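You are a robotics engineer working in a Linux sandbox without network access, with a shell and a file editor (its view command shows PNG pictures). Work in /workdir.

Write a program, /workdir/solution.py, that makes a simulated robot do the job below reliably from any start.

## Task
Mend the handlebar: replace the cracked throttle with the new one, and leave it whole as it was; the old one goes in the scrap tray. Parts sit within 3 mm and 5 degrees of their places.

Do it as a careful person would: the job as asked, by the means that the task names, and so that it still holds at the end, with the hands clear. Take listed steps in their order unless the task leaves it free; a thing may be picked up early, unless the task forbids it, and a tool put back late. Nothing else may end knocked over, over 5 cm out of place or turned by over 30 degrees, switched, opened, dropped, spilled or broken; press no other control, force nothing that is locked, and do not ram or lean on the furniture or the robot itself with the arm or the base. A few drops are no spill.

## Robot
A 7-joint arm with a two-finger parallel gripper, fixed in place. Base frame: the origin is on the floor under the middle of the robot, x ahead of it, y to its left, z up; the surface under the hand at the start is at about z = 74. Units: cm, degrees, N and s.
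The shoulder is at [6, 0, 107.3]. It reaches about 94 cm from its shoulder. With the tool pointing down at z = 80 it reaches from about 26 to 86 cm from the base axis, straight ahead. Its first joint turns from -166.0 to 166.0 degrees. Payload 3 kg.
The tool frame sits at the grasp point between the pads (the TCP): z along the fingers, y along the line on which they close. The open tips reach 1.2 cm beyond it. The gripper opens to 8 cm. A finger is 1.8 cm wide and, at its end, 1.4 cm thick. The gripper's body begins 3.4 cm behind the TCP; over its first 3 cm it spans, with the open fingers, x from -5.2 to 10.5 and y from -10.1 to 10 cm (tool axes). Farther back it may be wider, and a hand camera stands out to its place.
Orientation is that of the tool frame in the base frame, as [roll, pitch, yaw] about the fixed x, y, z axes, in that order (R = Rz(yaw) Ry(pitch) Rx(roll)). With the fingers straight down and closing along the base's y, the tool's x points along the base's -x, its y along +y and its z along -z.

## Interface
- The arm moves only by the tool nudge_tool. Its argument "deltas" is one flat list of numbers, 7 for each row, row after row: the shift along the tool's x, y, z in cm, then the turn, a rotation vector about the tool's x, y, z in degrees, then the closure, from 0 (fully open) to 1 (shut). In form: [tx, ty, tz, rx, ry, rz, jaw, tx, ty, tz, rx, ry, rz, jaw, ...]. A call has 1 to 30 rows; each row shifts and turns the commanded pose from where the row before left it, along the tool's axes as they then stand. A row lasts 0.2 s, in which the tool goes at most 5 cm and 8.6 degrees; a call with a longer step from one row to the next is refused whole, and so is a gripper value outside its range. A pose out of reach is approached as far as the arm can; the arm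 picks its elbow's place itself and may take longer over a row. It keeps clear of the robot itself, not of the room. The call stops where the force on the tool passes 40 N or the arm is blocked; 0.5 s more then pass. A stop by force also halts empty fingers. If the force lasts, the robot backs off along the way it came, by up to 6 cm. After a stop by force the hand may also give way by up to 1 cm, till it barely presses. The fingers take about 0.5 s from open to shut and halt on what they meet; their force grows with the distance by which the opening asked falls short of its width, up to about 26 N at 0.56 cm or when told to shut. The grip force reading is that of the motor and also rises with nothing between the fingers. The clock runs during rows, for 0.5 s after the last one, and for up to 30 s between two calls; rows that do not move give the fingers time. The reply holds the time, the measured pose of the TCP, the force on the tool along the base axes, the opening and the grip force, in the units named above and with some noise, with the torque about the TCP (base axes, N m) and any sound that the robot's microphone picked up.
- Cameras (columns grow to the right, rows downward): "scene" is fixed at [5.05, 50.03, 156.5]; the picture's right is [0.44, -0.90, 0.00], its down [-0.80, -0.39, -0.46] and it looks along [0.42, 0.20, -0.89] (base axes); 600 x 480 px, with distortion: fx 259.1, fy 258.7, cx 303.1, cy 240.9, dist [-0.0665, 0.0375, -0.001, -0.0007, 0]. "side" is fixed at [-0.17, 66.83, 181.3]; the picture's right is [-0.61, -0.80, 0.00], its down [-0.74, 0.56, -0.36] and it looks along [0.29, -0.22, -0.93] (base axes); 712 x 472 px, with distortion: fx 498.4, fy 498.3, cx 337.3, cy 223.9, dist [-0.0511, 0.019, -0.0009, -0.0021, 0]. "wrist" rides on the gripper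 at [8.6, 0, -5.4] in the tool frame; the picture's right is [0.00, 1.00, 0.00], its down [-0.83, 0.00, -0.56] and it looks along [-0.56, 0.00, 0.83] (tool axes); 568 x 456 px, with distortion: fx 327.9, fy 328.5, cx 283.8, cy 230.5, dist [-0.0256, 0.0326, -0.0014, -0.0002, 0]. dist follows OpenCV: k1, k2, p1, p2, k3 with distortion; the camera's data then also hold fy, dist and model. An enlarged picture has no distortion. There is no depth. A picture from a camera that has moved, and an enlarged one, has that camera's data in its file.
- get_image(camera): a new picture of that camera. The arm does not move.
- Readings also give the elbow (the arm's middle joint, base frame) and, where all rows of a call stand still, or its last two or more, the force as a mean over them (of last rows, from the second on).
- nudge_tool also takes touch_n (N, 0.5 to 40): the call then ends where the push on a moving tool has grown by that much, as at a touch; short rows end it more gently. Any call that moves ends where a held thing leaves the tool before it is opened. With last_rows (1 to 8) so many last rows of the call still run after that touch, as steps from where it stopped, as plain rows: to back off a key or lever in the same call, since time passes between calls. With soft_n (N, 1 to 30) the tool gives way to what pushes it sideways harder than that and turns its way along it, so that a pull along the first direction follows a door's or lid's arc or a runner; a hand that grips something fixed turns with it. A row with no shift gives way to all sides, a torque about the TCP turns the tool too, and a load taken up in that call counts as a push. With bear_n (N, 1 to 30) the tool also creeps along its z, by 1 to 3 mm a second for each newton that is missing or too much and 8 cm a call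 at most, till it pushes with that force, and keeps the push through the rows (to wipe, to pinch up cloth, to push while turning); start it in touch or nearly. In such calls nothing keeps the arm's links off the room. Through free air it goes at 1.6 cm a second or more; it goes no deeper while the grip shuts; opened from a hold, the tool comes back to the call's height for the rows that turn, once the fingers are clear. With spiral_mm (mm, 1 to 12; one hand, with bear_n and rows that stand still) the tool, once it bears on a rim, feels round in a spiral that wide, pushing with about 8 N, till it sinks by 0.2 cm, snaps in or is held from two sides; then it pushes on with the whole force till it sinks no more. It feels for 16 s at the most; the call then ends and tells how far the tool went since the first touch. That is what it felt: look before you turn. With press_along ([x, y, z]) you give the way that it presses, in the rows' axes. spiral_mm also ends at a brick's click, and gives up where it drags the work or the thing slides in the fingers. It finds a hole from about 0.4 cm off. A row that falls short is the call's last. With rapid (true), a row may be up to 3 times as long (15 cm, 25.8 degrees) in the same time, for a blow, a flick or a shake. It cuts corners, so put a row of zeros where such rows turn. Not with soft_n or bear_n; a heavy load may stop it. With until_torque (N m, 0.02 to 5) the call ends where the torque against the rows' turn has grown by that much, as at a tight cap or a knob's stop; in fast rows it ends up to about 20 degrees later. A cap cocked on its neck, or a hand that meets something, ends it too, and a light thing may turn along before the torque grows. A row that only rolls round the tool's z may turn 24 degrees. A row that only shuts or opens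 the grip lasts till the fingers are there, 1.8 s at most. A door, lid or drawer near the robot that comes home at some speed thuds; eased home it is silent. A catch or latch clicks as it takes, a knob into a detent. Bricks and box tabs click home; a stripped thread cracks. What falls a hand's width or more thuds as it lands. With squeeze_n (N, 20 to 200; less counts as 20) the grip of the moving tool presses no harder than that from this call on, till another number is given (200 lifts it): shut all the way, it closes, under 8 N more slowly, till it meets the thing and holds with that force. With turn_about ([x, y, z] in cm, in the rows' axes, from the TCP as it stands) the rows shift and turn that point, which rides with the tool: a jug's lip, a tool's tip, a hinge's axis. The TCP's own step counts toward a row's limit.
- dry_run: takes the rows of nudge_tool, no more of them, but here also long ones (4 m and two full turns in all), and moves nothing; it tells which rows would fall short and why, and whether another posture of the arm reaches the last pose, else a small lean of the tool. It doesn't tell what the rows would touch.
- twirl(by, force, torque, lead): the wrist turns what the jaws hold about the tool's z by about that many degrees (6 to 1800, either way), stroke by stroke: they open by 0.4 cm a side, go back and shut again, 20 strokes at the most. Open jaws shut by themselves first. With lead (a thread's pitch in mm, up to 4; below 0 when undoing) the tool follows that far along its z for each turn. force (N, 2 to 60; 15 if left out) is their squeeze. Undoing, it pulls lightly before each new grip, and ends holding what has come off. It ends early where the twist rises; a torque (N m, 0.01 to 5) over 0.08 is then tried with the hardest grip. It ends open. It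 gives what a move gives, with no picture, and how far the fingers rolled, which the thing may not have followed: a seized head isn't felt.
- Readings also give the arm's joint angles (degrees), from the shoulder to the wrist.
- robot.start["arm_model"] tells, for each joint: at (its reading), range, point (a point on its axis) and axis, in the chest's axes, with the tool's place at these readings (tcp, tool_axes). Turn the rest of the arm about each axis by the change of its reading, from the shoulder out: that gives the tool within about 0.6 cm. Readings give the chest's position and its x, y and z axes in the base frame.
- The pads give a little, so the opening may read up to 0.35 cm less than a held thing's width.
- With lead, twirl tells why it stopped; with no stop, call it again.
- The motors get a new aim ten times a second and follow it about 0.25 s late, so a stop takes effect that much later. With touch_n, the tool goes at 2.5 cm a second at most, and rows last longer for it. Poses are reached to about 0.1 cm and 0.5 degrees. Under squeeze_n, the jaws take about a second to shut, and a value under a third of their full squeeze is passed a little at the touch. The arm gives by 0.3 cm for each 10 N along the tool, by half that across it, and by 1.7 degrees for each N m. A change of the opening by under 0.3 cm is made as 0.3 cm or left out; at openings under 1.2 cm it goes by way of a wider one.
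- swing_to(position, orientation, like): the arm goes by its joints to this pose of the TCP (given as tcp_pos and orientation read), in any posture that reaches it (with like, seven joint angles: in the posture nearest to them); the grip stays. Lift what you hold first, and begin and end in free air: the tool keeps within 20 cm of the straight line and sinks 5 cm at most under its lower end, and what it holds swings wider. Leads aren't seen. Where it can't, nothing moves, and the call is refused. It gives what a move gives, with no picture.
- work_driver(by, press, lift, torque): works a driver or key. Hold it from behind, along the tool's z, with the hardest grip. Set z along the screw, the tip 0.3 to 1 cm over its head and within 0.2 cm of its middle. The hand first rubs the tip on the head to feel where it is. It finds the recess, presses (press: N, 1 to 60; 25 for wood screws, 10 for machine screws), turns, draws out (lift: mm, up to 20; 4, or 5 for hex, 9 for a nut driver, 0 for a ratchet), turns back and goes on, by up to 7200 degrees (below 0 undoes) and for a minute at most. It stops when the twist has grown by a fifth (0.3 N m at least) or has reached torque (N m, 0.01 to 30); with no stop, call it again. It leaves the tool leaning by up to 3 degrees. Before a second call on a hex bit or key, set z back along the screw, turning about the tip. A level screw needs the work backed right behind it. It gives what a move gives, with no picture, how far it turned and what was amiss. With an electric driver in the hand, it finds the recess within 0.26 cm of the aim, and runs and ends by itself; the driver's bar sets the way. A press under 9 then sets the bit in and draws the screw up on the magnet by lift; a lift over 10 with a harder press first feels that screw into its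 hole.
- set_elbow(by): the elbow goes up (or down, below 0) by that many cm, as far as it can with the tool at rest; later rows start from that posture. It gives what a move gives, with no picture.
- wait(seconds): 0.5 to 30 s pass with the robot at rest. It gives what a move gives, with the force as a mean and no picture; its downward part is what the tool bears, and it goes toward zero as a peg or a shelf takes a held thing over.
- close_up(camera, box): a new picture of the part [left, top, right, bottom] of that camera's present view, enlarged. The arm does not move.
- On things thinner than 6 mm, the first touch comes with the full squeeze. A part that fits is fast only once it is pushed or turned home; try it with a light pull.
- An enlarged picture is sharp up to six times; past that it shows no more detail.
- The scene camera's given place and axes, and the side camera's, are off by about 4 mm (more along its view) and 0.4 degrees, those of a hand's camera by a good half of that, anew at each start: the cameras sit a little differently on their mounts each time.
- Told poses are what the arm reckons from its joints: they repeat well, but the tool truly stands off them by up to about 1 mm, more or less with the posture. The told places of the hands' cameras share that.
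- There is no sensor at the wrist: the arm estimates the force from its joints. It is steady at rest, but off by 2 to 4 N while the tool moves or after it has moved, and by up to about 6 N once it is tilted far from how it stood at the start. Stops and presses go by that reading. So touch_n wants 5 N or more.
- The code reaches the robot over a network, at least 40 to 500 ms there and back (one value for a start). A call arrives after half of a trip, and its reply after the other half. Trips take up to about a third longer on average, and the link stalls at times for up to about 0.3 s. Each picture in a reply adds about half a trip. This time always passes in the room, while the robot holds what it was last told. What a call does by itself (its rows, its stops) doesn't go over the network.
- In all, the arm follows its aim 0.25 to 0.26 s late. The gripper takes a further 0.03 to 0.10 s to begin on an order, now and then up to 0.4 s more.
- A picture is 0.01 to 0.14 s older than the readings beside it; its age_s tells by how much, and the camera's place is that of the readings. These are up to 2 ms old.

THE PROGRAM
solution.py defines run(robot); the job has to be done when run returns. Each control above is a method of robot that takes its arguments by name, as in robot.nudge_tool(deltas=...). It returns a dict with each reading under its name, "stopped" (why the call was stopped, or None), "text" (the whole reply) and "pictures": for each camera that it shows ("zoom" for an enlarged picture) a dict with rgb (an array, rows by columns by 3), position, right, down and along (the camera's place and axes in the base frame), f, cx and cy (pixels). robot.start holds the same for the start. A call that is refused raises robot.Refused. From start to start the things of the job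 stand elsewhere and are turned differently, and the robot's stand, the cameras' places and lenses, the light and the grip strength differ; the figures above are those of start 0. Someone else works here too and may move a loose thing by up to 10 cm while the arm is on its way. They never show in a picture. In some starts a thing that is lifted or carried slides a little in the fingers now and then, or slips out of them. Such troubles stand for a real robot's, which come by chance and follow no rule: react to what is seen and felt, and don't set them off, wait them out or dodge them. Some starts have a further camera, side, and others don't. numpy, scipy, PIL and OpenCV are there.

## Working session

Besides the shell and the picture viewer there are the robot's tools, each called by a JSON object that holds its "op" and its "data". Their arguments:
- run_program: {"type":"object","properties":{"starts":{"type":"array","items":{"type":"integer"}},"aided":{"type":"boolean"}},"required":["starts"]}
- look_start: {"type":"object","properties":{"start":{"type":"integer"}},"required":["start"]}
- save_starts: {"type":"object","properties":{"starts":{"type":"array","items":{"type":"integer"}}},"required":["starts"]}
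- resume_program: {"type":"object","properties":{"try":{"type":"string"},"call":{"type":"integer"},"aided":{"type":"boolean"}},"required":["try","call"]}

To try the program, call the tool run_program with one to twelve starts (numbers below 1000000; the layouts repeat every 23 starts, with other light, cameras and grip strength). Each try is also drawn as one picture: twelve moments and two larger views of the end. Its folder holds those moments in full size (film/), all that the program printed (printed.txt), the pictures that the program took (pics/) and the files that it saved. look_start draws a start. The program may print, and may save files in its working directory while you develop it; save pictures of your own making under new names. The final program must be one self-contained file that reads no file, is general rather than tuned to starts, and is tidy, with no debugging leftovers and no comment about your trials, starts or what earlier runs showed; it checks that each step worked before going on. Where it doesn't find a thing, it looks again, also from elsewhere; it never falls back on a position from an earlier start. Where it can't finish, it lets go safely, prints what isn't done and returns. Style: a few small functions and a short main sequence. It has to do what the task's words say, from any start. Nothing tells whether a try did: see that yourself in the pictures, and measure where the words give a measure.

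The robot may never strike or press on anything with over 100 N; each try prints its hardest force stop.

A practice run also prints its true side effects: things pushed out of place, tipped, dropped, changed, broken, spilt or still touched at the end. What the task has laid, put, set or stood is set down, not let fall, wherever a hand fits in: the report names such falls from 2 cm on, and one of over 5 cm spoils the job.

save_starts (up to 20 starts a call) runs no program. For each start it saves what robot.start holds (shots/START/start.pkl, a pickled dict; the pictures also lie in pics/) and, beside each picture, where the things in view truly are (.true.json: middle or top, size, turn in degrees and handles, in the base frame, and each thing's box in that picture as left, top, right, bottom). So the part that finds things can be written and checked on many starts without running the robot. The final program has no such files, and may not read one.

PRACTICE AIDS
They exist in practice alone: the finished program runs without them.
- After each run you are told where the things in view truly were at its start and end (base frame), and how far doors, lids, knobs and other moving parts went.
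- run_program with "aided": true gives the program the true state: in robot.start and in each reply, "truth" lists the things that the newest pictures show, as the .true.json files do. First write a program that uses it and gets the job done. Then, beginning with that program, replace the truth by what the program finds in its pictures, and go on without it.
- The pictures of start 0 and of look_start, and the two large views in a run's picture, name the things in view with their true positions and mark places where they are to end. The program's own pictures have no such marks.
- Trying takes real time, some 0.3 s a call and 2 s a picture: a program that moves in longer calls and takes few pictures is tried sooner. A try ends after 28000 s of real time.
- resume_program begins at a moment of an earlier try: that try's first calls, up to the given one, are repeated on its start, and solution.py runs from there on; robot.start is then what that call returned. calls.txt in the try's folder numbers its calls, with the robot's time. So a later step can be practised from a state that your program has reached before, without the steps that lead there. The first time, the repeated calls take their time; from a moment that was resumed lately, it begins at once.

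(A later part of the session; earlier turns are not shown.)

```bash
cd /workdir; cat src/g_look.py src/h_job.py
```

```text
# --------------------------------------------------------- looking around

TABLE = 74.0
SURE = 0.5


class Job:
    """The robot and what it knows. part is what it holds, hold is how."""

    def __init__(self, robot):
        self.robot, self.arm = robot, Arm(robot)
        self.camera = Camera(robot.start["pictures"]["wrist"], self.arm.tool)
        self.bench = self.part = self.hold = self.firm_opening = None

    def look(self):
        return View(self.robot.get_image(camera="wrist")["pictures"]["wrist"], self.camera, self.arm.opening)

    def held_pose(self):
        return self.arm.tool @ inv(self.hold.tool)

    def hiding(self, but=None):
        held = [(self.part.solids, self.held_pose())] if self.part not in (None, but) else []
        return self.bench.hiding(but) + held

    def room(self, tools):
        """The least room that the hand and what it holds have at these poses."""
        points, opening = self.bench.obstacles(), self.arm.opening
        room = hand_room(tools, opening, opening, points, self.bench.table).min()
        if self.part:
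            room = min(room, *(2 * part_room(self.part, tool @ inv(self.hold.tool), points) for tool in tools))
        return room


def travel(job, goal):
    """Go to a pose by the lowest way that is clear."""
    start = job.arm.aim
    need = min(job.room([start]), job.room([goal])) - 0.2
    for height in (0, 14, 18, 23, 30):
        way = [shift(UP * max(0, job.bench.table + height - pose[2, 3])) @ pose for pose in (start, goal)] + [goal]
        if job.room([start] + steps_along([start, *way], 1.5)) > max(need, SCANT / 2):
            return job.arm.move(*way, pace=2.5 if job.part else 4.0)
    raise Trouble("there is no clear way for the hand")


def viewpoint(job, target, back, distance, tilt):
    """The tool pose whose camera looks at a target from the side back, tilted from straight down."""
    along = -UP * np.cos(np.radians(tilt)) - unit(back) * np.sin(np.radians(tilt))
    return frame(target - distance * along, np.cross(back, UP), along) @ inv(job.camera.mount)


def looks(job, poses, most=9):
    """Pictures from those of the poses that the hand can reach."""
    views = []
    for pose in poses:
        if len(views) < most and np.isfinite(strain(pose)) and job.room([pose]) > 1.5:
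            travel(job, pose)
            views.append(job.look())
    return views


def find_bar(job):
    """Sweep the camera over the table till the bar is in sight."""
    here = np.degrees(np.arctan2(job.arm.tool[1, 3], job.arm.tool[0, 3] - SHOULDER[0]))
    job.arm.move(shift(UP * (TABLE + 38 - job.arm.aim[2, 3])) @ job.arm.aim)
    for reach in (38, 50):
        for azimuth in sorted(range(-75, 76, 25), key=lambda a: (a % 50, abs(a - here))):
            job.arm.move(shift([SHOULDER[0], 0, TABLE + 38]) @ turn(UP, azimuth) @ shift(X * reach) @ turn(Y, 180))
            score, bar = spot_bar(job.look(), TABLE)
            if score > SURE:
                return bar
    raise Trouble("the handlebar is not to be seen")


def outlooks(job):
    """Sets of pictures of the table from above: round the bar's end first, then farther afield."""
    bar = job.bench.bar
    out, away = bar[:3, 0], bar[:3, 1]
    yield looks(job, [bar @ shift([-14, -12, 24]) @ turn(UP, -90) @ DOWN,
                      viewpoint(job, carry(bar, [2, -12, -10]), -away, 42, 15),
                      viewpoint(job, carry(bar, [-8, -8, -10]), out, 42, 34)])
    for x, y in ((-5, 2), (18, -6), (-28, -8), (-5, -22)):
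        views = looks(job, [viewpoint(job, carry(bar, [x, y, -10]), back, 38, 25) for back in (-away, out, out - away, away)], 2)
        if views:
            yield views


def measure_bar(job):
    """Find the bar exactly from close views all round, which also refine the camera's mounting."""
    bench = job.bench
    out, away = bench.bar[:3, 0], bench.bar[:3, 1]
    sides = ((out, 34), (out + away, 30), (out - away, 55), (-away, 55), (-away - out, 20))
    views = looks(job, [viewpoint(job, carry(bench.bar, -6 * X), back, 20, tilt) for back, tilt in sides])
    bench.set_bar(fit(ASSEMBLY, bench.bar, views, (2, 2, 2, 0, 5, 5), (12, 8, 5) + FINE, camera_give=(0.06, 0.25)))
    if judge(ASSEMBLY, bench.bar, views) < SURE:
        raise Trouble("the handlebar does not look as it should")


def find_furniture(job, views):
    """Note where the views show the leaflet, the rest and the tray."""
    bench, hiding = job.bench, job.hiding()
    found = {thing: spot_flat(thing.solids, views, bench.table, axis_of(bench.places.get(thing, bench.bar)), hiding) for thing in (REST, TRAY)}
    found[LEAFLET] = spot_leaflet(views, bench.bar, hiding)
    bench.places.update({thing: pose for thing, (score, pose) in found.items() if score > SURE})


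def find_part(job, part, views):
    """Follow up what the views show of a part with closer looks. Returns whether it was found."""
    bench, hiding = job.bench, job.hiding(part)
    out, away = bench.bar[:3, 0], bench.bar[:3, 1]
    for lead in leads(part, bench, views, hiding)[:3]:
        sides = itertools.product((25, 32), ((out, 30), (-away, 35), (out - away, 45), (out + away, 25), (-away - out, 25)))
        close = looks(job, [viewpoint(job, at(lead), back, distance, tilt) for distance, (back, tilt) in sides], 2)
        if close:
            afresh = spot_on_bar(part, bench, close, hiding) if bench.on_bar(lead) else spot_part(part, at(lead), close, bench.table, hiding)
            score, pose = better(best_fit(part.solids, [lead], close, bench.give_at(lead), hiding), afresh)
            if score > SURE and bench.has_room_for(part, pose):
                bench.places[part] = pose
                return True
    return False


def survey(job, wanted):
    """Find out afresh where the loose things are. The search goes on till the wanted part is found."""
    bench, views = job.bench, outlooks(job)
    first = next(views)
    find_furniture(job, first)
    for part in PARTS:
        if part is not wanted and judge(part.solids, bench.places[part], first, job.hiding(part), 3.5) < SURE:
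            find_part(job, part, first)
    if not any(find_part(job, wanted, some) for some in itertools.chain([first], views)):
        raise Lost(f"the {wanted.name} is nowhere to be seen")


def first_survey(job):
    """Find the bar, learn the camera's ways on it, and find the rest and the tray."""
    job.bench = bench = Bench(find_bar(job))
    views = outlooks(job)
    first = next(views)
    table = carry(bench.bar, corners_of(range(-10, 25, 2), range(-20, 6, 2), [-BAR_HEIGHT]))
    job.camera.white = np.median(first[1].colours(table[None])[0], axis=0) * first[1].white()
    find_mounting(first)
    bench.set_bar(fit(ASSEMBLY, bench.bar, first, (2, 2, 2, 0, 0, 5), COARSE[1:] + FINE))
    find_furniture(job, first)
    measure_bar(job)
    for some in itertools.chain([first], views):
        find_furniture(job, some)
        if {REST, TRAY, LEAFLET} <= set(bench.places):
            break
    if not {REST, TRAY} <= set(bench.places):
        raise Trouble("the parts rest and the scrap tray are not both to be seen")
    bench.places[NEW] = bench.places[REST] @ shift(CRADLE)


# ----------------------------------------------------- handling the parts

def check_part(job, part):
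    """Look whether a part is about where it is thought to be, and note its place more exactly."""
    bench, before = job.bench, job.bench.places[part]
    settled = lying(part, before, carry(before, part.skin)[:, 2].min())
    guesses = [before, settled] if differ(settled, before, 0.6) else [before]
    score, pose = best_fit(part.solids, guesses, [job.look()], bench.give_at(before), job.hiding(part))
    if score < SURE:
        raise Trouble(f"the {part.name} is not where it was")
    bench.places[part] = pose


def differ(a, b, cm):
    return np.linalg.norm(at(a) - at(b)) > cm or angle(axis_of(a), axis_of(b)) > 12 * cm


def is_squashed(job):
    return job.part is GRIP and job.arm.opening < job.hold.width - 0.15


def squashed(part, hold, opening):
    """The shape of a soft part in the fingers: narrower between them and wider across."""
    closing = hold.tool[:3, 1]
    across = np.cross(X, closing)
    stretch = np.eye(3) + (opening / hold.width - 1) * (np.outer(closing, closing) - np.outer(across, across) / 2)
    return [Solid(solid.corners @ stretch, solid.colour, 0.3) for solid in part.solids]


def check_opening(job):
    if abs(job.arm.opening - job.firm_opening) > (0.25 if job.part is GRIP else 0.16):
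        raise Trouble(f"the {job.part.name} is slipping out of the fingers")


def check_hold(job):
    """Look how the part sits in the fingers. Returns whether it has slid in them."""
    check_opening(job)
    part, view, tool, before = job.part, job.look(), job.arm.tool, job.held_pose()
    solids = squashed(part, job.hold, job.arm.opening) if is_squashed(job) else part.solids
    slid = [tool @ shift([x, 0, z]) @ turn(Y, a) @ inv(job.hold.tool) for x in (-1, 0, 1) for z in (0, 0.6) for a in range(-30, 31, 10)]
    score, pose = best_fit(solids, [before], [view], IN_HAND, job.hiding(part))
    if score < 0.75:
        other, other_pose = best_fit(solids, slid, [view], IN_HAND, job.hiding(part))
        score, pose = (other, other_pose) if other > score + 0.1 else (score, pose)
    if score < SURE:
        raise Trouble(f"the {part.name} is not seen in the fingers")
    job.hold = job.hold._replace(tool=inv(pose) @ tool)
    return differ(pose, before, 0.45)


def close_gently(arm, width):
    """Hold the rubber grip so lightly that it stays nearly round. The jaws take a while to settle on it."""
    for _ in range(6):
        arm.grip(width + 0.4)
        arm.grip(width - 0.48, rows=3)
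        arm.grip(width - 0.48, rows=4)
        if not arm.reading["stopped"] and 3 < arm.reading["grasp_force"] < 13 and arm.opening < width - 0.15:
            return True
    return False


def close_firmly(arm, width):
    arm.grip(0)
    return -0.4 < arm.opening - width < 0.3


def pick_up(job, part, goal):
    """Take a part, with a hold that suits the goal if there is one."""
    arm, bench = job.arm, job.bench
    hold = plan_grasp(bench, part, goal.spots(bench, part)) or plan_grasp(bench, part, the_table(bench, part))
    if hold is None:
        raise Trouble(f"the hand cannot get at the {part.name}")
    arm.grip(hold.width + SLACK)
    before = bench.places[part]
    travel(job, way_out(before @ hold.tool)[-1])
    check_part(job, part)
    pose = bench.places[part]
    if differ(pose, before, 1.0):
        return
    way = way_out(pose @ hold.tool)
    arm.move(way[-1], way[-2], pace=2)
    if arm.feel(way[1], way[0], force=8):
        raise Trouble(f"the hand met something on its way to the {part.name}")
    close = close_gently if part is GRIP and not bench.on_bar(pose) else close_firmly
    if not close(arm, hold.width):
        arm.grip(hold.width + SLACK)
        raise Trouble(f"the fingers have not closed on the {part.name}")
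    job.part, job.hold, job.firm_opening = part, hold, arm.opening
    del bench.places[part]
    if bench.on_bar(pose):
        arm.move(way_off(bench, part, pose, arm.aim)[-1], pace=0.6)
    else:
        arm.move(*way_out(arm.aim), pace=1)
    check_opening(job)


def let_go(job):
    """Open the fingers and draw back."""
    job.bench.places[job.part], job.part = job.held_pose(), None
    job.arm.grip(max(job.arm.opening, job.hold.width) + SLACK)
    job.arm.move(*way_out(job.arm.aim), pace=1.5)


def set_down(job, pose):
    way = way_out(pose @ job.hold.tool)
    job.arm.move(way[-1], way[2], pace=1.5)
    touched = job.arm.feel(way[1], force=8) or job.arm.feel(shift(-UP * 0.8) @ way[0], force=5, pace=0.2)
    if not touched or differ(job.held_pose(), pose, 0.6):
        raise Trouble(f"the {job.part.name} has not come to rest where it should")


def slide_on(job, pose):
    """Thread the part on to the bar, or the cap into it, and push it home."""
    arm, bench, part = job.arm, job.bench, job.part
    out = axis_of(bench.bar)

    def short():
        return (at(job.held_pose()) - at(pose)) @ out

    before = way_off(bench, part, pose, pose @ job.hold.tool)[-1]
    arm.move(before, pace=1)
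    arm.move(shift(-out) @ before, pace=0.5)
    start = short()
    if part is GRIP:
        arm.send(way_wriggling(bench, shift(-0.2 * out) @ arm.aim))
    else:
        arm.seek(-out)
    if short() > start - 1 or is_squashed(job):
        raise Trouble(f"the {part.name} has missed the bar")
    if part is CAP:
        if not arm.heard("snap", "click"):
            arm.feel(shift((-2 - short()) * out) @ arm.aim, force=30, pace=0.15)
            if not arm.heard("snap", "click"):
                raise Trouble("the cap has not snapped in")
        return
    arm.grip(0)
    if short() > 0.6:
        arm.feel(shift((0.4 - short()) * out) @ arm.aim, force=15, pace=0.5)
    if not arm.feel(shift((-1.2 - short()) * out) @ arm.aim, force=10, pace=0.15):
        arm.move(arm.tool)


def destination(job, goal):
    """The best pose for the held part: at the goal if this hold allows it, else on the table for another hold."""
    bench, part = job.bench, job.part
    for spots in (goal.spots, the_table):
        _, pose = easiest(bench, part, job.hold, spots(bench, part), bench.obstacles())
        if pose is not None:
            return pose
    raise Trouble(f"there is no place for the {part.name}")


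def put(job, goal):
    """Carry the held part to its destination, leave it there and see that it has stayed."""
    bench, part = job.bench, job.part
    for _ in range(4):
        pose = destination(job, goal)
        tool = pose @ job.hold.tool
        travel(job, shift(UP * 2.5) @ way_off(bench, part, pose, tool)[-1] if bench.on_bar(pose) else way_out(tool)[-1])
        if not check_hold(job):
            (slide_on if bench.on_bar(pose) else set_down)(job, pose)
            let_go(job)
            return check_part(job, part)
    raise Trouble(f"the {part.name} keeps sliding in the fingers")


def lay_down(job):
    """Lower a badly held part till it touches the nearest clear bit of table."""
    arm, bench = job.arm, job.bench
    points = bench.obstacles()
    low = points[points[:, 2] < bench.table + 13, :2]
    spots = carry(bench.bar, corners_of(range(0, 20, 2), range(-16, 5, 2), [-BAR_HEIGHT]))
    for spot in sorted(spots, key=lambda s: np.linalg.norm(s - at(arm.aim)) - 5 * min(6, np.linalg.norm(low - s[:2], axis=1).min())):
        above, down = (shift(spot + UP * height - at(arm.aim)) @ arm.aim for height in (9, 1.6))
        if np.isfinite(strain(down)) and hand_room(steps_along([above, down], 2), 0, job.hold.width + SLACK, points, -99).min() > SCANT:
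            travel(job, above)
            arm.feel(down, force=6, pace=0.3)
            return


def get_clear(job):
    """After a step that failed: empty the hand without dropping anything, and draw back."""
    arm, bench, part = job.arm, job.bench, job.part
    arm.aim = arm.tool
    if part is None:
        return arm.move(*way_out(arm.aim), pace=1.5)
    pose = job.held_pose()
    threaded = bench.on_bar(pose) and (inv(bench.bar) @ pose)[0, 3] < -0.3
    if arm.opening > 0.8 and not threaded:
        arm.move(way_off(bench, part, pose, arm.aim)[-1] if bench.on_bar(pose) else way_out(arm.aim)[-1], pace=0.6)
        lay_down(job)
    let_go(job)
    if not threaded:
        bench.places[part] = lying(part, bench.places[part], bench.table)


# ----------------------------------------------------------------- the job

STEPS = [(CAP, OFF_THE_BAR), (GRIP, OFF_THE_BAR), (COLLAR, OFF_THE_BAR), (OLD, IN_THE_TRAY),
         (NEW, IN_ITS_SEAT), (COLLAR, IN_ITS_SEAT), (GRIP, IN_ITS_SEAT), (CAP, IN_ITS_SEAT)]


def bring(job, part, goal, sure=True):
    """Get a part to its goal. After a mishap the hand is emptied and everything is looked for afresh."""
    for _ in range(10):
        try:
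            if not sure:
                get_clear(job)
                survey(job, part)
                sure = True
            if goal.holds_at(job.bench, part, job.bench.places[part]):
                return
            pick_up(job, part, goal)
            if job.part:
                put(job, goal)
        except Trouble as trouble:
            print("Going over it again:", trouble)
            sure = False
    raise Lost(f"the {part.name} could not be put {goal.words}")


def run(robot):
    job, steps = Job(robot), list(STEPS)
    try:
        first_survey(job)
        while steps:
            bring(job, *steps[0])
            steps.pop(0)
        bring(job, OLD, IN_THE_TRAY, sure=False)
    except (Trouble, Lost) as reason:
        print("Stopped:", reason)
        print("Not done:", "; ".join(f"{part.name} {goal.words}" for part, goal in steps))
        if job.part:
            get_clear(job)
```

```bash
cd /workdir; cat src/c_vision.py src/d_find.py src/z_debug.py; cat mk.sh lg.sh sm.sh dev.py; ls
```

```text
# ------------------------------------------------------------------ vision

def ramp(x, none, full):
    return np.clip((x - none) / (full - none), 0, 1)


def likeness(rgb, colour):
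    """How much colours, given as multiples of the table's colour, look like the named one."""
    logs = np.log(rgb + 0.04)
    warm, blue, light = logs[..., 0] - logs[..., 1], logs[..., 2] - logs[..., 1], rgb.mean(-1)
    if colour == "red":
        return ramp(warm, 0.55, 0.85)
    if colour == "brown":
        return ramp(warm, 0.27, 0.36) * ramp(warm, 0.75, 0.6) * ramp(blue, -0.12, -0.25) * ramp(blue, -0.8, -0.65)
    if colour == "wood":
        return ramp(warm, 0.07, 0.14) * ramp(warm, 0.36, 0.28) * ramp(blue, -0.12, -0.22) * ramp(blue, -0.65, -0.52)
    if colour == "yellow":
        return ramp(blue, -0.45, -0.65) * ramp(warm, 0.5, 0.35)
    if colour == "grey":
        return ramp(warm, 0.24, 0.14) * ramp(blue, -0.5, -0.25) * ramp(blue, 0.2, 0.1) * ramp(light, 1.0, 0.65)
    plain = ramp(warm, 0.17, 0.09) * ramp(blue, -0.22, -0.13)
    if colour == "black":
        return plain * np.maximum(ramp(light, 0.65, 0.35), ramp(blue, 0.2, 0.35))
    return plain * ramp(blue, -0.01, -0.05) * ramp(light, 0.7, 1.0)


class Camera:
    """What is learnt about the wrist camera: its colour balance and its mounting error."""

    def __init__(self, picture, tool):
        self.mount = inv(tool) @ told_pose(picture)
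        self.error = np.eye(4)
        self.white = None


def told_pose(picture):
    return frame(picture["position"], picture["right"], picture["along"])


class View:
    """One picture of the wrist camera."""

    def __init__(self, picture, camera, opening):
        self.camera, self.told = camera, told_pose(picture)
        self.raw = cv2.GaussianBlur(picture["rgb"].astype(np.float32), (0, 0), 0.8)
        self.f = np.array([picture["f"], picture.get("fy", picture["f"])])
        self.centre = np.array([picture["cx"], picture["cy"]])
        self.lens = np.array(picture.get("dist", np.zeros(5)), float)
        self.tool = self.told @ inv(camera.mount)
        self.fingers = [(FINGER, self.tool @ turn(UP, a) @ shift(Y * opening / 2)) for a in (0, 180)]

    @property
    def pose(self):
        return self.told @ self.camera.error

    def white(self):
        if self.camera.white is not None:
            return self.camera.white
        pixels = self.raw[::4, ::4].reshape(-1, 3)
        plain = pixels[np.ptp(pixels, axis=1) < 0.25 * pixels.mean(1) + 1]
        return np.median(plain[plain.mean(1) >= np.median(plain.mean(1))], axis=0) * 0.92 + 1

    def project(self, points):
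        local = carry(inv(self.pose), points)
        x, y = np.moveaxis(local[..., :2] / np.maximum(local[..., 2:], 0.5), -1, 0).clip(-2, 2)
        k1, k2, p1, p2, k3 = self.lens
        r2 = x * x + y * y
        gain = 1 + r2 * (k1 + r2 * (k2 + r2 * k3))
        return np.stack([x * gain + 2 * p1 * x * y + p2 * (r2 + 2 * x * x),
                         y * gain + 2 * p2 * x * y + p1 * (r2 + 2 * y * y)], -1) * self.f + self.centre

    def shows(self, points, margin=3):
        pixels = self.project(points)
        return ((pixels > margin) & (pixels < np.array(self.raw.shape[1::-1]) - margin)).all(-1)

    def colours(self, points):
        pixels = self.project(points).astype(np.float32)
        return cv2.remap(self.raw, pixels, None, cv2.INTER_LINEAR, borderMode=cv2.BORDER_REPLICATE) / self.white()

    def blobs(self, colour, z, least, most, known=()):
        """Patches of a colour off the known things, as seen on the level z: their points, if their area (cm2) is in range."""
        mask = (likeness(self.raw / self.white(), colour) > 0.5).astype(np.uint8)
        for solids, pose in [*self.fingers, *known]:
            for solid in solids:
                points = carry(pose, solid.skin)
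                pixels = self.project(points[self.shows(points, -30)]).astype(np.int32)
                if len(pixels):
                    cv2.fillConvexPoly(mask, cv2.convexHull(pixels), 0)
        count, labels, stats, _ = cv2.connectedComponentsWithStats(cv2.morphologyEx(mask, cv2.MORPH_OPEN, np.ones((3, 3))))
        matrix = np.array([[self.f[0], 0, self.centre[0]], [0, self.f[1], self.centre[1]], [0, 0, 1]])
        for k in np.flatnonzero(stats[1:, cv2.CC_STAT_AREA] > 15) + 1:
            pixels = np.argwhere(labels == k)[::3, ::-1].astype(float)
            flat = cv2.undistortPoints(pixels[:, None], matrix, self.lens)[:, 0]
            rays = np.c_[flat, np.ones(len(flat))] @ self.pose[:3, :3].T
            depth = (z - self.pose[2, 3]) / np.minimum(rays[:, 2], -0.05)
            if least < 3 * np.sum((depth / self.f[0]) ** 2 / np.linalg.norm(rays, axis=1)) < most:
                yield at(self.pose) + rays * depth[:, None]


def outline(solids, pose, view, hiding=()):
    """The visible outline of a thing: points, outward directions and the colour within."""
    eye = carry(inv(pose), at(view.pose))
    found = []
    for solid in solids:
        points, tangents, side1, side2 = solid.edges.transpose(1, 0, 2)
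        rim = np.sum((points - eye) * side1, 1) * np.sum((points - eye) * side2, 1) < 0
        points, out = points[rim], unit(np.cross(tangents[rim], points[rim] - eye))
        out *= np.sign(np.sum(out * (side1 + side2)[rim], 1))[:, None]
        probe = points + 0.03 * out
        keep = view.shows(carry(pose, points)) & (np.abs(np.sum(unit(points - eye) * tangents[rim], 1)) < 0.9)
        for other in solids:
            if other is not solid:
                keep &= other.entry(eye, probe) > (1e9 if other.colour == solid.colour else 0.985)
        for others, place in [*view.fingers, *hiding]:
            into = inv(place) @ pose
            for other in others:
                alike = other.colour == solid.colour
                keep &= other.entry(carry(into, eye), carry(into, probe)) > (1e9 if alike else 0.985)
        if keep.any():
            found.append((carry(pose, points[keep]), out[keep] @ pose[:3, :3].T, solid.colour))
    return found


def edges_near(view, points, out, colour, reach):
    """Search across an outline, reach pixels each way: offsets (cm), pixel sizes (cm) and certainties."""
    size = np.linalg.norm(points - at(view.pose), axis=1) / view.f[0]
    pitch = max(0.5, reach / 12)
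    steps = np.arange(-24, 25) * pitch
    rgb = view.colours(points[:, None] + out[:, None] * (size[:, None] * steps)[..., None])
    drop = -gaussian_filter1d(likeness(rgb, colour), 3, axis=1, order=1) * 7.5
    if reach > 3:
        response = drop.clip(0)
    else:
        change = np.linalg.norm(gaussian_filter1d(rgb, 1.5, axis=1, order=1), axis=2)
        response = change * (0.25 + drop.clip(0)[:, 24:25]) * 18 / (0.3 + rgb.mean((1, 2))[:, None])
    best = np.argmax(response * np.exp(-0.5 * (steps / reach) ** 2) * (np.abs(steps) <= 1.5 * reach), axis=1).clip(1, 47)
    before, peak, after = (response[np.arange(len(best)), best + k] for k in (-1, 0, 1))
    fine = (0.5 * (after - before) / np.maximum(2 * peak - before - after, 1e-9)).clip(-1, 1)
    return (steps[best] + fine * pitch) * size, size, ramp(peak, 0.1, 0.6)


def fit(solids, pose, views, give, reaches, hiding=(), camera_give=(0, 0)):
    """Move a thing till its outline lies on the edges in the views.

    give holds how far it may be off: along its axes (cm) and about them (degrees).
    With camera_give (cm, degrees), the camera's mounting error is found as well.
    """
    camera = views[0].camera
    first, first_error = pose, camera.error
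    spread = np.r_[give, np.repeat(camera_give, 3)] + 1e-6
    for reach in reaches:
        rows, offsets, weights = [], [], []
        for view in views:
            for points, out, colour in outline(solids, pose, view, hiding):
                offset, size, sure = edges_near(view, points, out, colour, reach)
                pulls = [np.c_[out @ of[:3, :3], np.radians(np.cross(points - at(of), out)) @ of[:3, :3]]
                         for of in (pose, view.pose)]
                rows.append(np.c_[pulls[0], -pulls[1]] / size[:, None])
                offsets.append(offset / size)
                weights.append(sure)
        if not rows:
            break
        rows, offsets, weights = np.vstack(rows), np.concatenate(offsets), np.concatenate(weights)
        so_far = np.concatenate([[*at(m), *rotation(m)] for m in (inv(first) @ pose, inv(first_error) @ camera.error)])
        noise, step = reach / 3, np.zeros(12)
        for width in (3, 1.5, 1, 1):
            w = weights / (1 + ((offsets - rows @ step) / (width * noise)) ** 2) ** 2 / (3 * noise) ** 2
            step = np.linalg.solve(rows.T * w @ rows + np.diag(spread ** -2.0), rows.T * w @ offsets - so_far / spread ** 2)
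        pose = pose @ shift(step[:3]) @ turn(step[3:6])
        camera.error = camera.error @ shift(step[6:9]) @ turn(step[9:])
    return pose


def agreement(solids, pose, view, hiding=(), reach=2.5):
    """The share of a thing's outline that the view bears out; nan if too little of it is in sight."""
    marks = []
    for points, out, colour in outline(solids, pose, view, hiding):
        offset, size, sure = edges_near(view, points, out, colour, reach)
        inside = likeness(view.colours((points - out * np.maximum(0.2, 3 * size)[:, None])[None])[0], colour)
        marks += list(sure * ramp(np.abs(offset / size), 1.2 * reach, 0.5 * reach) * ramp(inside, 0.05, 0.4))
    return np.mean(marks) if len(marks) > 14 else np.nan


COARSE, FINE = (24, 12, 8, 5), (4, 2.5, 1.5, 1.5)
ON_TABLE, ON_BAR = (5, 5, 0.1, 0, 0, 20), (1, 0.05, 0.05, 0, 0.5, 0.5)
LOOSE, FALLEN, IN_HAND = (1, 1, 1, 0, 3, 15), (1, 1, 1, 0, 10, 15), (0.5, 0.5, 0.5, 0, 3, 3)


def judge(solids, pose, views, hiding=(), reach=2.5):
    marks = [agreement(solids, pose, view, hiding, reach) for view in views]
    marks = [m for m in marks if not np.isnan(m)]
    return np.mean(marks) if marks else 0.0


def best_fit(solids, guesses, views, give, hiding=(), keep=3):
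    """The best of the fits that begin at the most promising guesses, with its agreement."""
    guesses = sorted(guesses, key=lambda g: -judge(solids, g, views, hiding, 12))[:keep]
    fits = [fit(solids, g, views, give, COARSE + FINE, hiding) for g in guesses]
    return better(*((judge(solids, f, views, hiding), f) for f in fits))


def better(*finds):
    return max(finds, key=lambda find: find[0], default=(0.0, None))


def find_mounting(views):
    """Find the camera's mounting error from where it sees the open fingers' pads."""
    views = [copy.copy(view) for view in views]
    for view in views:
        view.told, view.fingers = view.camera.mount, []
    fit(OPEN_PADS, np.eye(4), views, np.zeros(6), COARSE[1:] + FINE, camera_give=(0.3, 0.1))


def long_axis(points):
    """The middle of a flat patch and the way of its length."""
    middle, (length, width), degrees = cv2.minAreaRect(points[:, :2].astype(np.float32))
    return shift([*middle, 0]) @ turn(UP, degrees + 90 * (width > length))


def spot_bar(view, table):
    """The bar's free end, found by the red collar that has a brown grip beside it."""
    level = table + BAR_HEIGHT
    collars = [b.mean(0) for b in view.blobs("red", level, 1, 25)]
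    grips = [b.mean(0) for b in view.blobs("brown", level, 5, 80)]
    guesses = [frame(c, g - c) @ shift(-X * COLLAR.seat) for c in collars for g in grips if 2 < np.linalg.norm(g - c) < 7]
    return best_fit(ASSEMBLY, guesses, [view], (3, 3, 3, 0, 0, 20))


def spot_flat(solids, views, table, way, hiding):
    """A tray or a rest on the table, whose length points more or less that way."""
    size = np.ptp(solids[0].corners, axis=0)
    area = size[0] * size[1]
    guesses = []
    for view in views:
        for blob in view.blobs(solids[0].colour, table + size[2] / 2, area / 5, area * 3):
            middle = shift(UP * table) @ long_axis(blob)
            middle = middle @ turn(UP, 180 * (axis_of(middle) @ way < 0))
            guesses += [middle @ shift(X * dx + Y * dy) @ turn(UP, yaw)
                        for yaw in ((0,) if size[0] > 20 else (0, 45, 90, 135))
                        for dx, dy in ((0, 0), (-4, 0), (4, 0), (0, -3), (0, 3))]
    return best_fit(solids, guesses, views, ON_TABLE, hiding, 4)


def spot_leaflet(views, bar, hiding):
    guesses = [bar @ shift([x, y, -BAR_HEIGHT]) @ turn(UP, yaw) for x in (-12, -5, 2) for y in range(9, 28, 3) for yaw in (-8, 4, 14)]
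    return best_fit(LEAFLET.solids, guesses, views, ON_TABLE, hiding, 4)


def spot_part(part, middle, views, table, hiding):
    """A loose part near a point: lying in any direction, or standing on an end."""
    place = shift([*middle[:2], table])
    flat = [shift(UP * lift) @ resting(part, place @ turn(UP, yaw)) for yaw in range(0, 360, 30) for lift in (0, 1.4)]
    standing = [resting(part, place @ turn(Y, tilt)) for tilt in (90, -90)]
    guesses = [shift(X * dx + Y * dy) @ g for g in flat + standing for dx, dy in ((0, 0), (1.2, 0), (-1.2, 0), (0, 1.2), (0, -1.2))]
    return best_fit(part.solids, guesses, views, FALLEN, hiding, 6)


def spot_on_bar(part, bench, views, hiding):
    guesses = [bench.bar @ shift(X * x) for x in np.arange(part.seat, 1.5, 0.7)]
    return best_fit(part.solids, guesses, views, ON_BAR, hiding)


def leads(part, bench, views, hiding):
    """Poses at which the views may show a part, the likeliest first."""
    known = [(thing.solids, pose) for thing, pose in bench.places.items() if thing not in (part, REST, TRAY)]
    area, middles = 2 * part.radius * (part.outer - part.inner), []
    for view in views:
        for blob in view.blobs(part.colour, bench.table + 2, area / 4, 3 * area + 10, known):
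            if all(np.linalg.norm(blob.mean(0) - middle) > 2 for middle in middles):
                middles.append(blob.mean(0))
    middles = [middle for middle in middles if np.linalg.norm(middle - carry(bench.bar, -10 * X)) < 45]
    middles.sort(key=lambda middle: np.linalg.norm(middle - at(bench.places[part])))
    found = [best_fit(part.solids, [bench.places[part]], views, LOOSE, hiding), spot_on_bar(part, bench, views, hiding)]
    found += [spot_part(part, middle, views, bench.table, hiding) for middle in middles[:8]]
    return [pose for score, pose in sorted(found, key=lambda pair: -pair[0]) if score > 0.35 and bench.has_room_for(part, pose)]


# ---- development hooks
import pickle, traceback, time
np.set_printoptions(precision=2, suppress=True, linewidth=220)
_KEYS = ('time_s','tcp_pos','orientation','force','moment','opening','grasp_force','joint angles','elbow','chest position','chest axes',"joints allow a turn about the tool's z of")
_S = {'job': None, 'n': 0, 'truth': {}, 'pics': [], 't': 0}
def log(*a): print(*a, file=open('log.txt', 'a'))
def _bf(pose):
    j = _S['job']
    d = inv(j.bench.bar) @ pose if j and j.bench else pose
    return '%s ax%s' % (at(d), axis_of(d))
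class _Robot:
    def __init__(s, r): s.r, s.start = r, r.start
    def __getattr__(s, name):
        def call(**k):
            r = getattr(s.r, name)(**k); _S['n'] += 1
            for t in r.get('truth', []):
                if 'centre' in t:
                    j = _S['job']; old = _S['truth'].get(t['name']); _S['truth'][t['name']] = (_S['n'], t)
                    if j.part and j.part.name == t['name']: _S['truth'][t['name']] = (_S['n'], {**t, 'held': 1}); log('      true in tool', carry(inv(j.arm.tool), np.array(t['centre'])), t.get('yaw'), t.get('tilt')) if name == 'get_image' else 0
                    elif old and not old[1].get('held') and np.linalg.norm(np.subtract(t['centre'], old[1]['centre'])) > 0.8 and j.bench:
                        log('      MOVED', t['name'], 'between', old[0], _S['n'], carry(inv(j.bench.bar), np.array([old[1]['centre'], t['centre']])).tolist().__repr__()[:0], carry(inv(j.bench.bar), np.array(old[1]['centre'])), carry(inv(j.bench.bar), np.array(t['centre'])), old[1].get('yaw'), t.get('yaw'), t.get('tilt'))
            if name == 'get_image':
                j = _S['job']; _S['pics'].append((_S['n'], r['pictures'][k['camera']], j.arm.opening))
            elif 'tcp_pos' in r:
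                _S['t'] = r['time_s']
                ex = [l[:110] for l in r['text'].split('\n') if l.split(':')[0] not in _KEYS and not l.startswith(('stops so far', 'mean force'))]
                j = _S['job']; P = shift(r['tcp_pos']); R = j.bench.bar[:3, :3] if j and j.bench else np.eye(3)
                log('  #%d %.0fs' % (_S['n'], r['time_s']), 'tcp', _bf(P).split(' ax')[0], 'err', (at(P) - at(j.arm.aim)) @ R, 'F', (np.array(r['force']) @ R).round(0), 'op', r['opening'], r['grasp_force'], 'q', np.round(r['joint angles'][4:]), {a: b for a, b in k.items() if a != 'deltas'} or '', ex or '')
            return r
        return call
def _wrap(name, after=None):
    f = globals()[name]
    def g(*a, **k):
        log(name, *[getattr(x, 'name', getattr(x, '__name__', '')) for x in a[1:]])
        try: out = f(*a, **k)
        finally:
            if after: after(*a, **k)
        return out
    globals()[name] = g
def _cmp(part, pose):
    n, t = _S['truth'].get(part.name, (0, None))
    return 'truth err %s' % ((at(pose) - np.array(t['centre'])) @ _S['job'].bench.bar[:3, :3]) if n == _S['n'] else ''
_judge = judge
def judge(*a, **k):
    _S['score'] = _judge(*a, **k); return _S['score']
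_best_fit = best_fit
def best_fit(*a, **k):
    out = _best_fit(*a, **k); _S['score'] = out[0]; return out
def _after_part(job, part, *a, **k):
    if part in job.bench.places: log('    seen', part.name, _bf(job.bench.places[part]), 'score %.2f' % _S['score'], _cmp(part, job.bench.places[part]))
def _after_hold(job):
    if job.part: h = inv(job.hold.tool); log('    held', job.part.name, 'in tool', at(h), 'ax', axis_of(h).round(3), 'at', _bf(job.held_pose()), 'score %.2f' % _S['score'], _cmp(job.part, job.held_pose()))
def _after_survey(job, *a):
    if job.bench: log('    bar', at(job.bench.bar), job.bench.bar[:3, 0].round(3), 'cam', at(job.camera.error), rotation(job.camera.error), [(t.name, _bf(p)) for t, p in job.bench.places.items() if t not in FITTED and t is not BAR])
for _n, _a in dict(check_part=_after_part, check_hold=_after_hold, first_survey=_after_survey, pick_up=None, set_down=None, slide_on=None, let_go=None, find_bar=None, measure_bar=None, get_clear=None, lay_down=None, survey=_after_survey, find_part=_after_part).items():
    if _n in globals(): _wrap(_n, _a)
_init = Job.__init__
def _job_init(self, robot): _S['job'] = self; _init(self, robot)
Job.__init__ = _job_init
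_tinit = Trouble.__init__
def _trouble(self, text): _tinit(self, text); log('TROUBLE', text)
Trouble.__init__ = _trouble
_run = run
def run(robot):
    try: _run(_Robot(robot))
    except Trouble: pass
    except Exception: log(traceback.format_exc()); print(traceback.format_exc()[-300:])
    finally:
        j = _S['job']
        pickle.dump(dict(pics=[(n, {**p, 'rgb': None}, o) for n, p, o in _S['pics']], mount=j.camera.mount, error=j.camera.error, white=j.camera.white, places={t.name: p for t, p in j.bench.places.items()} if j.bench else {}), open('state.pkl', 'wb'))
#!/bin/bash
cd /workdir; if [ "$1" = final ]; then cat src/[a-y]_*.py > solution.py; else cat src/[a-y]_*.py src/z_debug.py $@ > solution.py; fi; python3 -c "import ast;ast.parse(open('solution.py').read())"; wc -l solution.py
#!/bin/bash
# usage: lg.sh run from to
sed -n "${2:-1},${3:-9999}p" /workdir/runs/$1*/log.txt | grep -v '^  File\|^    [a-z_]*(\|~~\|try:' | sed "s/\['mean force[^]]*\]'\]//; s/the force on the tool changed by as much as was asked.*/TOUCH/; s/, 'spiral_mm.*}/}/" | cut -c1-${4:-200}
#!/bin/bash
# summary of runs: lowest scores, troubles, moves
for d in /workdir/runs/$1*/; do echo "== $(basename $d) $(grep -m1 '    bar' $d/log.txt | sed 's/.*cam/cam/; s/\[(.*//') zerr $(grep -m1 'seen bar end' $d/log.txt | sed 's/.*truth err//')"; grep -h '    held\|    seen' $d/log.txt | sed 's/ *\(held\|seen\) \([a-z ]*\).*score \([0-9.]*\).*/\3 \1 \2/' | sort -n | head -3 | tr '\n' ';'; echo; grep -h 'TROUBLE\|MOVED\|Error' $d/log.txt | cut -c1-200; done
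import pickle,glob,time,numpy as np,cv2,os
from mont import mont
np.set_printoptions(precision=2,suppress=True,linewidth=200)
exec(''.join(open(f).read() for f in sorted(glob.glob('/workdir/src/[a-y]_*.py'))))
def yawv(y): return np.array([np.cos(np.radians(y)),np.sin(np.radians(y)),0])
def load(i):
    D=pickle.load(open(f'/workdir/data/s{i}.pkl','rb')); T={}
    for d in D:
        for t in d[3]:
            if 'centre' in t: T[t['name']]=t
    tool=np.eye(4); tool[:3,3],tool[:3,:3]=D[0][2]
    cam=Camera(D[0][1],tool)
    V={d[0]:View(d[1],cam,8.) for d in D}
    u=yawv(T['cracked throttle']['yaw'])
    E=np.mean([np.array(T[p.name]['centre'])-p.seat*u for p in (CAP,GRIP,COLLAR,OLD)],0)
    bar=frame(E,u)
    cam.white=np.median(V['over2'].colours(carry(bar,corners_of(np.arange(-10,25,2),np.arange(-20,6,2),[-10.5]))[None])[0]*V['over2'].white(),0)
    return V,T,bar,cam
SURV=sorted(int(f.split('/s')[-1][:-4]) for f in glob.glob('/workdir/data/s*.pkl'))
def draw(view,solids,pose,hiding=(),k=2,crop=True,reach=2.5,im=None):
    if im is None: im=cv2.resize(np.clip(view.raw[:,:,::-1]/view.white()[::-1]*140,0,255).astype(np.uint8),None,fx=k,fy=k,interpolation=cv2.INTER_CUBIC)
    Q=[]
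    for P,out,col in outline(solids,pose,view,hiding):
        off,size,sure=edges_near(view,P,out,col,reach)
        for q,o,s in zip(view.project(P),off/size,sure):
            cv2.circle(im,tuple(((q+.5)*k-.5).round().astype(int).tolist()),1,(0,255,0) if s>.5 and abs(o)<1 else (0,0,255) if s>.5 else (255,0,255),-1); Q.append(q*k)
    if crop and Q:
        Q=np.array(Q); a=(Q.min(0)-40).clip(0).astype(int); b=(Q.max(0)+40).astype(int); im=im[a[1]:b[1],a[0]:b[0]]
    return im
import json
def pic(f):
    d=json.load(open(f[:-4]+'.json')); p={k:(np.array(v) if isinstance(v,list) else v) for k,v in d.items()}
    p['rgb']=cv2.imread(f)[:,:,::-1]; return p
def state(run):
    S=pickle.load(open(glob.glob(f'/workdir/runs/{run}*/state.pkl')[0],'rb'))
    cam=Camera.__new__(Camera); cam.mount,cam.error,cam.white=S['mount'],S['error'],S['white']
    return S,cam
def runviews(run):
    S,cam=state(run); d=glob.glob(f'/workdir/runs/{run}*')[0]
    files=sorted(glob.glob(d+'/pics/*_wrist.png'))[1:]
    assert len(files)==len(S['pics']),(len(files),len(S['pics']))
    V={n:View({**p,'rgb':cv2.imread(f)[:,:,::-1]},cam,o) for f,(n,p,o) in zip(files,S['pics'])}
    T={t.name:t for t in (*PARTS,BAR,REST,TRAY,LEAFLET)}
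    b=Bench(S['places']['handlebar']); b.places={T[k]:v for k,v in S['places'].items()}
    return V,b,cam
def norm(v): return np.clip(v.raw[:,:,::-1]/v.white()[::-1]*140,0,255).astype(np.uint8)
base.py
col.py
data
dev.py
lg.sh
mk.sh
mont.py
o1.txt
o2.txt
pics
runs
shots
sm.sh
solution.py
src
src_v1
start0
t1.py
t2.py
t3.py
t4.py
t5.py
t6.py
t7.py
t8.py
t9.py
tab.py
x1.py
x2.py
x2h.py
x3.py
```

```bash
cd /workdir; ls runs; grep -n 'TROUBLE\|pick_up\|left the tool\|    held\|    seen' runs/029_start20/log.txt | cut -c1-220 | head -90
```

```text
003_start0
004_start0
005_start0
006_start0
006_start1
006_start2
006_start3
007_start0
007_start1
007_start2
007_start3
007_start4
007_start5
008_start14
008_start16
008_start17
008_start21
008_start22
008_start6
008_start7
008_start8
008_start9
009_start0
010_start0
011_start18
012_start18
013_start18
014_start18
015_start18
016_start18
017_start18
018_start18
019_start18
020_start18
021_start18
022_start18
023_start18
024_start0
024_start1
024_start2
024_start3
024_start4
024_start5
025_start0
026_start4
026_start6
026_start7
026_start8
027_start10
027_start11
027_start12
027_start13
027_start14
027_start9
028_start14
029_start15
029_start16
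029_start17
029_start19
029_start20
029_start21
029_start22
17:pick_up bar end cap 
21:    seen bar end cap [0.16 0.01 0.01] ax[ 1. -0.  0.] score 0.96 truth err [-0.09 -0.01  0.04]
29:    held bar end cap in tool [-0.82  0.01  0.2 ] ax [ 1.   -0.   -0.01] at [ 20.64 -10.6    0.22] ax[1.   0.05 0.01] score 1.00 truth err [ 0.01 -0.04  0.27]
38:    seen bar end cap [ 20.73 -10.56  -7.06] ax[ 1.    0.05 -0.01] score 0.84 truth err [-0.03 -0.    0.19]
39:pick_up half grip 
43:    seen half grip [-3.36 -0.01 -0.01] ax[ 1. -0.  0.] score 0.81 truth err [-0.07 -0.02  0.02]
51:    held half grip in tool [ 0.02 -0.    0.24] ax [ 1.  0. -0.] at [ 15.13 -10.81  -0.1 ] ax[1.   0.05 0.  ] score 0.77 truth err [-0.13  0.04  0.04]
60:    seen half grip [ 15.11 -10.84  -7.24] ax[1.   0.05 0.01] score 0.96 truth err [-0.07 -0.07  0.11]
61:pick_up spacer collar 
65:    seen spacer collar [-7.44  0.    0.  ] ax[ 1. -0.  0.] score 0.94 truth err [-0.12 -0.07  0.03]
73:    held spacer collar in tool [-0.32  0.02  0.19] ax [ 1. -0. -0.] at [ 10.12 -11.15   0.32] ax[1.   0.05 0.  ] score 0.92 truth err [-0.05 -0.01  0.16]
82:    seen spacer collar [ 10.1  -11.07  -7.  ] ax[ 1.    0.05 -0.  ] score 1.00 truth err [-0.06 -0.07  0.04]
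83:pick_up cracked throttle 
87:    seen cracked throttle [-11.36  -0.02   0.02] ax[ 1.  0. -0.] score 0.88 truth err [-0.15 -0.01  0.05]
95:    held cracked throttle in tool [-0.46 -0.    0.3 ] ax [ 1.    0.   -0.03] at [-30.58 -15.72  -0.79] ax[-0.49 -0.87  0.03] score 0.89 truth err [0.05 0.09 0.03]
104:    seen cracked throttle [-30.83 -15.98  -7.86] ax[-0.49 -0.87 -0.06] score 0.90 truth err [-0.06 -0.03  0.15]
105:pick_up new throttle 
109:    seen new throttle [ -5.48 -11.82  -7.1 ] ax[1.   0.05 0.  ] score 1.00 truth err [-0.16 -0.02  0.13]
114:  #91 166s tcp [ 5.29 -0.03  2.74] err [-0.01  0.05 -0.05] F [-1.  1. -1.] op 0.0 18.9 q [-27.  37. -94.]  ['heard: thud', 'stopped in row 12: the held thing left the tool; the commanded pose is now the measured one'
115:TROUBLE stopped in row 12: the held thing left the tool; the commanded pose is now the measured one
126:    seen new throttle [12.69  7.58 -8.72] ax[ 0.95 -0.31 -0.05] score 0.80 truth err [-0.05  0.12 -0.28]
128:pick_up new throttle 
132:    seen new throttle [12.69  7.44 -8.41] ax[ 0.95 -0.28 -0.1 ] score 0.69 truth err [-0.05 -0.02  0.04]
136:  #108 203s tcp [12.31  3.45 -0.79] err [ 0.06 -0.05  0.1 ] F [ 0.  0. -0.] op 0.0 19.5 q [-10.  16.  -3.]  ['stopped in row 8: the held thing left the tool; the commanded pose is now the measured one']
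137:TROUBLE stopped in row 8: the held thing left the tool; the commanded pose is now the measured one
149:    seen new throttle [14.42  2.46 -8.66] ax[ 0.92 -0.39 -0.08] score 0.79 truth err [-0.03  0.08 -0.22]
151:pick_up new throttle 
155:    seen new throttle [14.42  2.28 -8.47] ax[ 0.92 -0.37 -0.09] score 0.99 truth err [-0.03 -0.1  -0.03]
163:    held new throttle in tool [ 0.11 -0.06  1.27] ax [0.   1.   0.01] at [ 5.92 -5.6  -1.09] ax[ 1.    0.   -0.01] score 1.00 truth err [ 0.   -0.11  0.04]
172:    seen new throttle [ 6.45 -3.62 -8.52] ax[ 1.   -0.01 -0.06] score 0.98 truth err [-0.02 -0.11 -0.08]
173:pick_up new throttle 
177:    seen new throttle [ 6.32 -3.56 -8.39] ax[ 1.   -0.02 -0.08] score 0.96 truth err [-0.15 -0.05  0.04]
181:  #142 273s tcp [ 6.32 -3.57 -0.87] err [ 0.05 -0.06  0.  ] F [-1.  2.  0.] op 0.0 19.1 q [-31.  53. -90.]  ['stopped in row 8: the held thing left the tool; the commanded pose is now the measured one']
182:TROUBLE stopped in row 8: the held thing left the tool; the commanded pose is now the measured one
194:    seen new throttle [13.43 -5.22 -8.43] ax[ 0.99 -0.04 -0.11] score 0.85 truth err [-0.12 -0.03  0.01]
196:pick_up new throttle 
200:    seen new throttle [13.46 -5.21 -8.39] ax[ 0.99 -0.04 -0.12] score 0.83 truth err [-0.09 -0.02  0.05]
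208:    held new throttle in tool [-0.14  0.08  1.32] ax [-0. -1. -0.] at [ 5.96 -5.51 -1.31] ax[ 1.   -0.    0.01] score 0.86 truth err [-0.02  0.05  0.13]
217:    seen new throttle [ 6.09 -3.59 -8.44] ax[ 1.   -0.05 -0.09] score 0.77 truth err [-0.03 -0.01 -0.  ]
218:pick_up new throttle 
222:    seen new throttle [ 5.99 -3.63 -8.38] ax[ 1.   -0.02 -0.09] score 0.97 truth err [-0.13 -0.05  0.06]
230:    held new throttle in tool [-0.71 -0.    0.21] ax [0.98 0.   0.18] at [ 4.57 -0.04  2.54] ax[ 1.   -0.   -0.01] score 0.93 truth err [-0.13  0.01  0.08]
242:    seen new throttle [-11.37  -0.01  -0.01] ax[ 1. -0. -0.] score 0.80 truth err [-0.16 -0.    0.01]
243:pick_up spacer collar 
247:    seen spacer collar [ 10.1  -11.05  -7.01] ax[ 1.    0.05 -0.  ] score 1.00 truth err [-0.07 -0.05  0.03]
252:  #195 383s tcp [ 6.71 -5.76  1.63] err [ 4.16 -5.76 -1.17] F [-1.  2.  1.] op 0.0 20.3 q [-24.  53. -98.]  ['stopped in row 3: the held thing left the tool; the commanded pose is now the measured one']
253:TROUBLE stopped in row 3: the held thing left the tool; the commanded pose is now the measured one
265:    seen spacer collar [-2.55 10.92 -8.67] ax[ 0.79  0.61 -0.  ] score 0.96 truth err [-0.08  0.03  0.06]
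267:pick_up spacer collar 
268:TROUBLE the hand cannot get at the spacer collar
278:    seen spacer collar [-2.55 10.89 -8.76] ax[ 0.79  0.61 -0.01] score 0.97 truth err [-0.08 -0.01 -0.03]
280:pick_up spacer collar 
281:TROUBLE the hand cannot get at the spacer collar
291:    seen spacer collar [-2.57 10.93 -8.79] ax[-0.79 -0.61 -0.  ] score 0.98 truth err [-0.11  0.03 -0.05]
293:pick_up spacer collar 
294:TROUBLE the hand cannot get at the spacer collar
304:    seen spacer collar [-2.56 10.95 -8.81] ax[0.79 0.61 0.  ] score 0.96 truth err [-0.09  0.05 -0.08]
306:pick_up spacer collar 
307:TROUBLE the hand cannot get at the spacer collar
317:    seen spacer collar [-2.57 10.97 -8.85] ax[0.79 0.61 0.  ] score 0.96 truth err [-0.1   0.07 -0.12]
319:pick_up spacer collar 
320:TROUBLE the hand cannot get at the spacer collar
330:    seen spacer collar [-2.57 10.95 -8.83] ax[-0.79 -0.62  0.01] score 0.98 truth err [-0.1   0.05 -0.09]
332:pick_up spacer collar 
333:TROUBLE the hand cannot get at the spacer collar
343:    seen spacer collar [-2.56 10.97 -8.84] ax[-0.79 -0.61 -0.  ] score 0.97 truth err [-0.09  0.07 -0.11]
345:pick_up spacer collar 
346:TROUBLE the hand cannot get at the spacer collar
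356:    seen spacer collar [-2.57 10.95 -8.81] ax[-0.79 -0.61 -0.  ] score 0.96 truth err [-0.1   0.05 -0.07]
358:pick_up spacer collar 
359:TROUBLE the hand cannot get at the spacer collar
369:    seen spacer collar [-2.59 10.95 -8.83] ax[0.79 0.61 0.  ] score 0.96 truth err [-0.13  0.05 -0.1 ]
371:pick_up spacer collar 
372:TROUBLE the hand cannot get at the spacer collar
```

```bash
cd /workdir; ls runs/029_start20 runs/029_start20/film; cat runs/029_start20/printed.txt; cat t5.py | head -50; cat x3.py
```

```text
runs/029_start20:
calls.txt
film
film.png
log.txt
pics
printed.txt
solution.py
state.pkl

runs/029_start20/film:
00_0s.png
01_28s.png
02_62s.png
03_87s.png
04_112s.png
05_141s.png
06_190s.png
07_241s.png
08_305s.png
09_379s.png
10_501s.png
11_592s.png
Going over it again: stopped in row 12: the held thing left the tool; the commanded pose is now the measured one
Going over it again: stopped in row 8: the held thing left the tool; the commanded pose is now the measured one
Going over it again: stopped in row 8: the held thing left the tool; the commanded pose is now the measured one
Going over it again: stopped in row 3: the held thing left the tool; the commanded pose is now the measured one
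Going over it again: the hand cannot get at the spacer collar
Going over it again: the hand cannot get at the spacer collar
Going over it again: the hand cannot get at the spacer collar
Going over it again: the hand cannot get at the spacer collar
Going over it again: the hand cannot get at the spacer collar
Going over it again: the hand cannot get at the spacer collar
Going over it again: the hand cannot get at the spacer collar
Going over it again: the hand cannot get at the spacer collar
Going over it again: the hand cannot get at the spacer collar
Stopped: the spacer collar could not be put in its seat
Not done: spacer collar in its seat; half grip in its seat; bar end cap in its seat
from dev import *
import json,sys
def truth_bench(i):
    T={}
    for f in glob.glob(f'shots/{i}/pics/*.true.json')+glob.glob(f'shots/{i}/*.true.json'):
        d=json.load(open(f)); d=d if isinstance(d,list) else d.get('things',d)
        for t in d:
            if 'centre' in t: T[t['name']]=t
    if os.path.exists(f'data/s{i}.pkl'):
        for d in pickle.load(open(f'data/s{i}.pkl','rb')):
            for t in d[3]:
                if 'centre' in t: T.setdefault(t['name'],t)
    u=yawv(T['cracked throttle']['yaw'])
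    E=np.mean([np.array(T[p.name]['centre'])-p.seat*u for p in (CAP,GRIP,COLLAR,OLD) if p.name in T],0)
    B=Bench(frame(E,u))
    def tp(t): return shift([*t['centre'][:2],74])@turn(UP,t['yaw'])
    B.places[REST]=tp(T['parts rest']); B.places[TRAY]=tp(T['scrap tray']) if 'scrap tray' in T else B.bar@shift([-30.7,-15.5,-10.5])
    if 'leaflet' in T: B.places[LEAFLET]=tp(T['leaflet'])@shift(-Y*9.65)
    B.places[NEW]=B.places[REST]@shift([-11.3,0,3.3])
    return B
def describe(B,tool):
    l,y,tw=lean_and_yaw(tool); d=inv(B.bar)@tool
    return 'tcp%s lean%d tw%d'%(at(d).round(1),np.linalg.norm(l),tw)
if __name__=='__main__':
  for i in (map(int,sys.argv[1:]) if sys.argv[1:] else range(23)):
    try: B=truth_bench(i)
    except KeyError: continue
    t=time.time(); out=[]
    for part,goal in [(CAP,the_rest),(GRIP,the_rest),(COLLAR,the_rest),(OLD,the_tray),(NEW,its_seat),(COLLAR,its_seat),(GRIP,its_seat),(CAP,its_seat)]:
        for g in (goal,the_table,goal):
            sp=g(B,part); h=plan_grasp(B,part,sp)
            if h is None: continue
            src=B.places[part]@h.tool
            c,p=easiest(B,part,h,sp,B.obstacles(part)); B.places[part]=p
            d=at(inv(B.places[REST])@p)
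            if goal is not its_seat or part is NEW or c>2.5: out.append('%s:%s c%.1f l%d/%d'%(part.name[-4:],('x%.1f'%d[0] if abs(d[1])<.1 else at(inv(B.bar)@p)[:2].round()),c,np.linalg.norm(lean_and_yaw(src)[0]),np.linalg.norm(lean_and_yaw(p@h.tool)[0])))
            if g is goal: break
        else: out.append('FAIL '+part.name)
    print(i,'%.0fs'%(time.time()-t),' | '.join(out),flush=True)

def run(robot):
    def g(*ws,show=True,**k):
        rows=[]
        for w in ws: rows+=[0,0,0,0,0,0,1-w/8]
        r=robot.nudge_tool(deltas=rows,**k)
        if show: print('%.2f/%.0f%s'%(r['opening'],r['grasp_force'],'!' if r['stopped'] else ''),end=' ')
    for w in (2.8,2.7,2.6):
        print('\ndirect',w,end=': ')
        for _ in range(4): g(4.8,show=False); g(w); g(w,w,w); print(end='| ')
        print('\nfrom3.3',w,end=': ')
        for _ in range(4): g(3.35,show=False); g(w); g(w,w,w); print(end='| ')
        print('\nrows',w,end=': ')
        for _ in range(4): g(3.6,show=False); g(w,w,w,w,w); g(w,w,w); print(end='| ')
        print('\nsq',w,end=': ')
        for _ in range(4): g(3.6,show=False); g(w,squeeze_n=20); g(w,w,w); print(end='| ')
        g(4.8,squeeze_n=200,show=False)
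```

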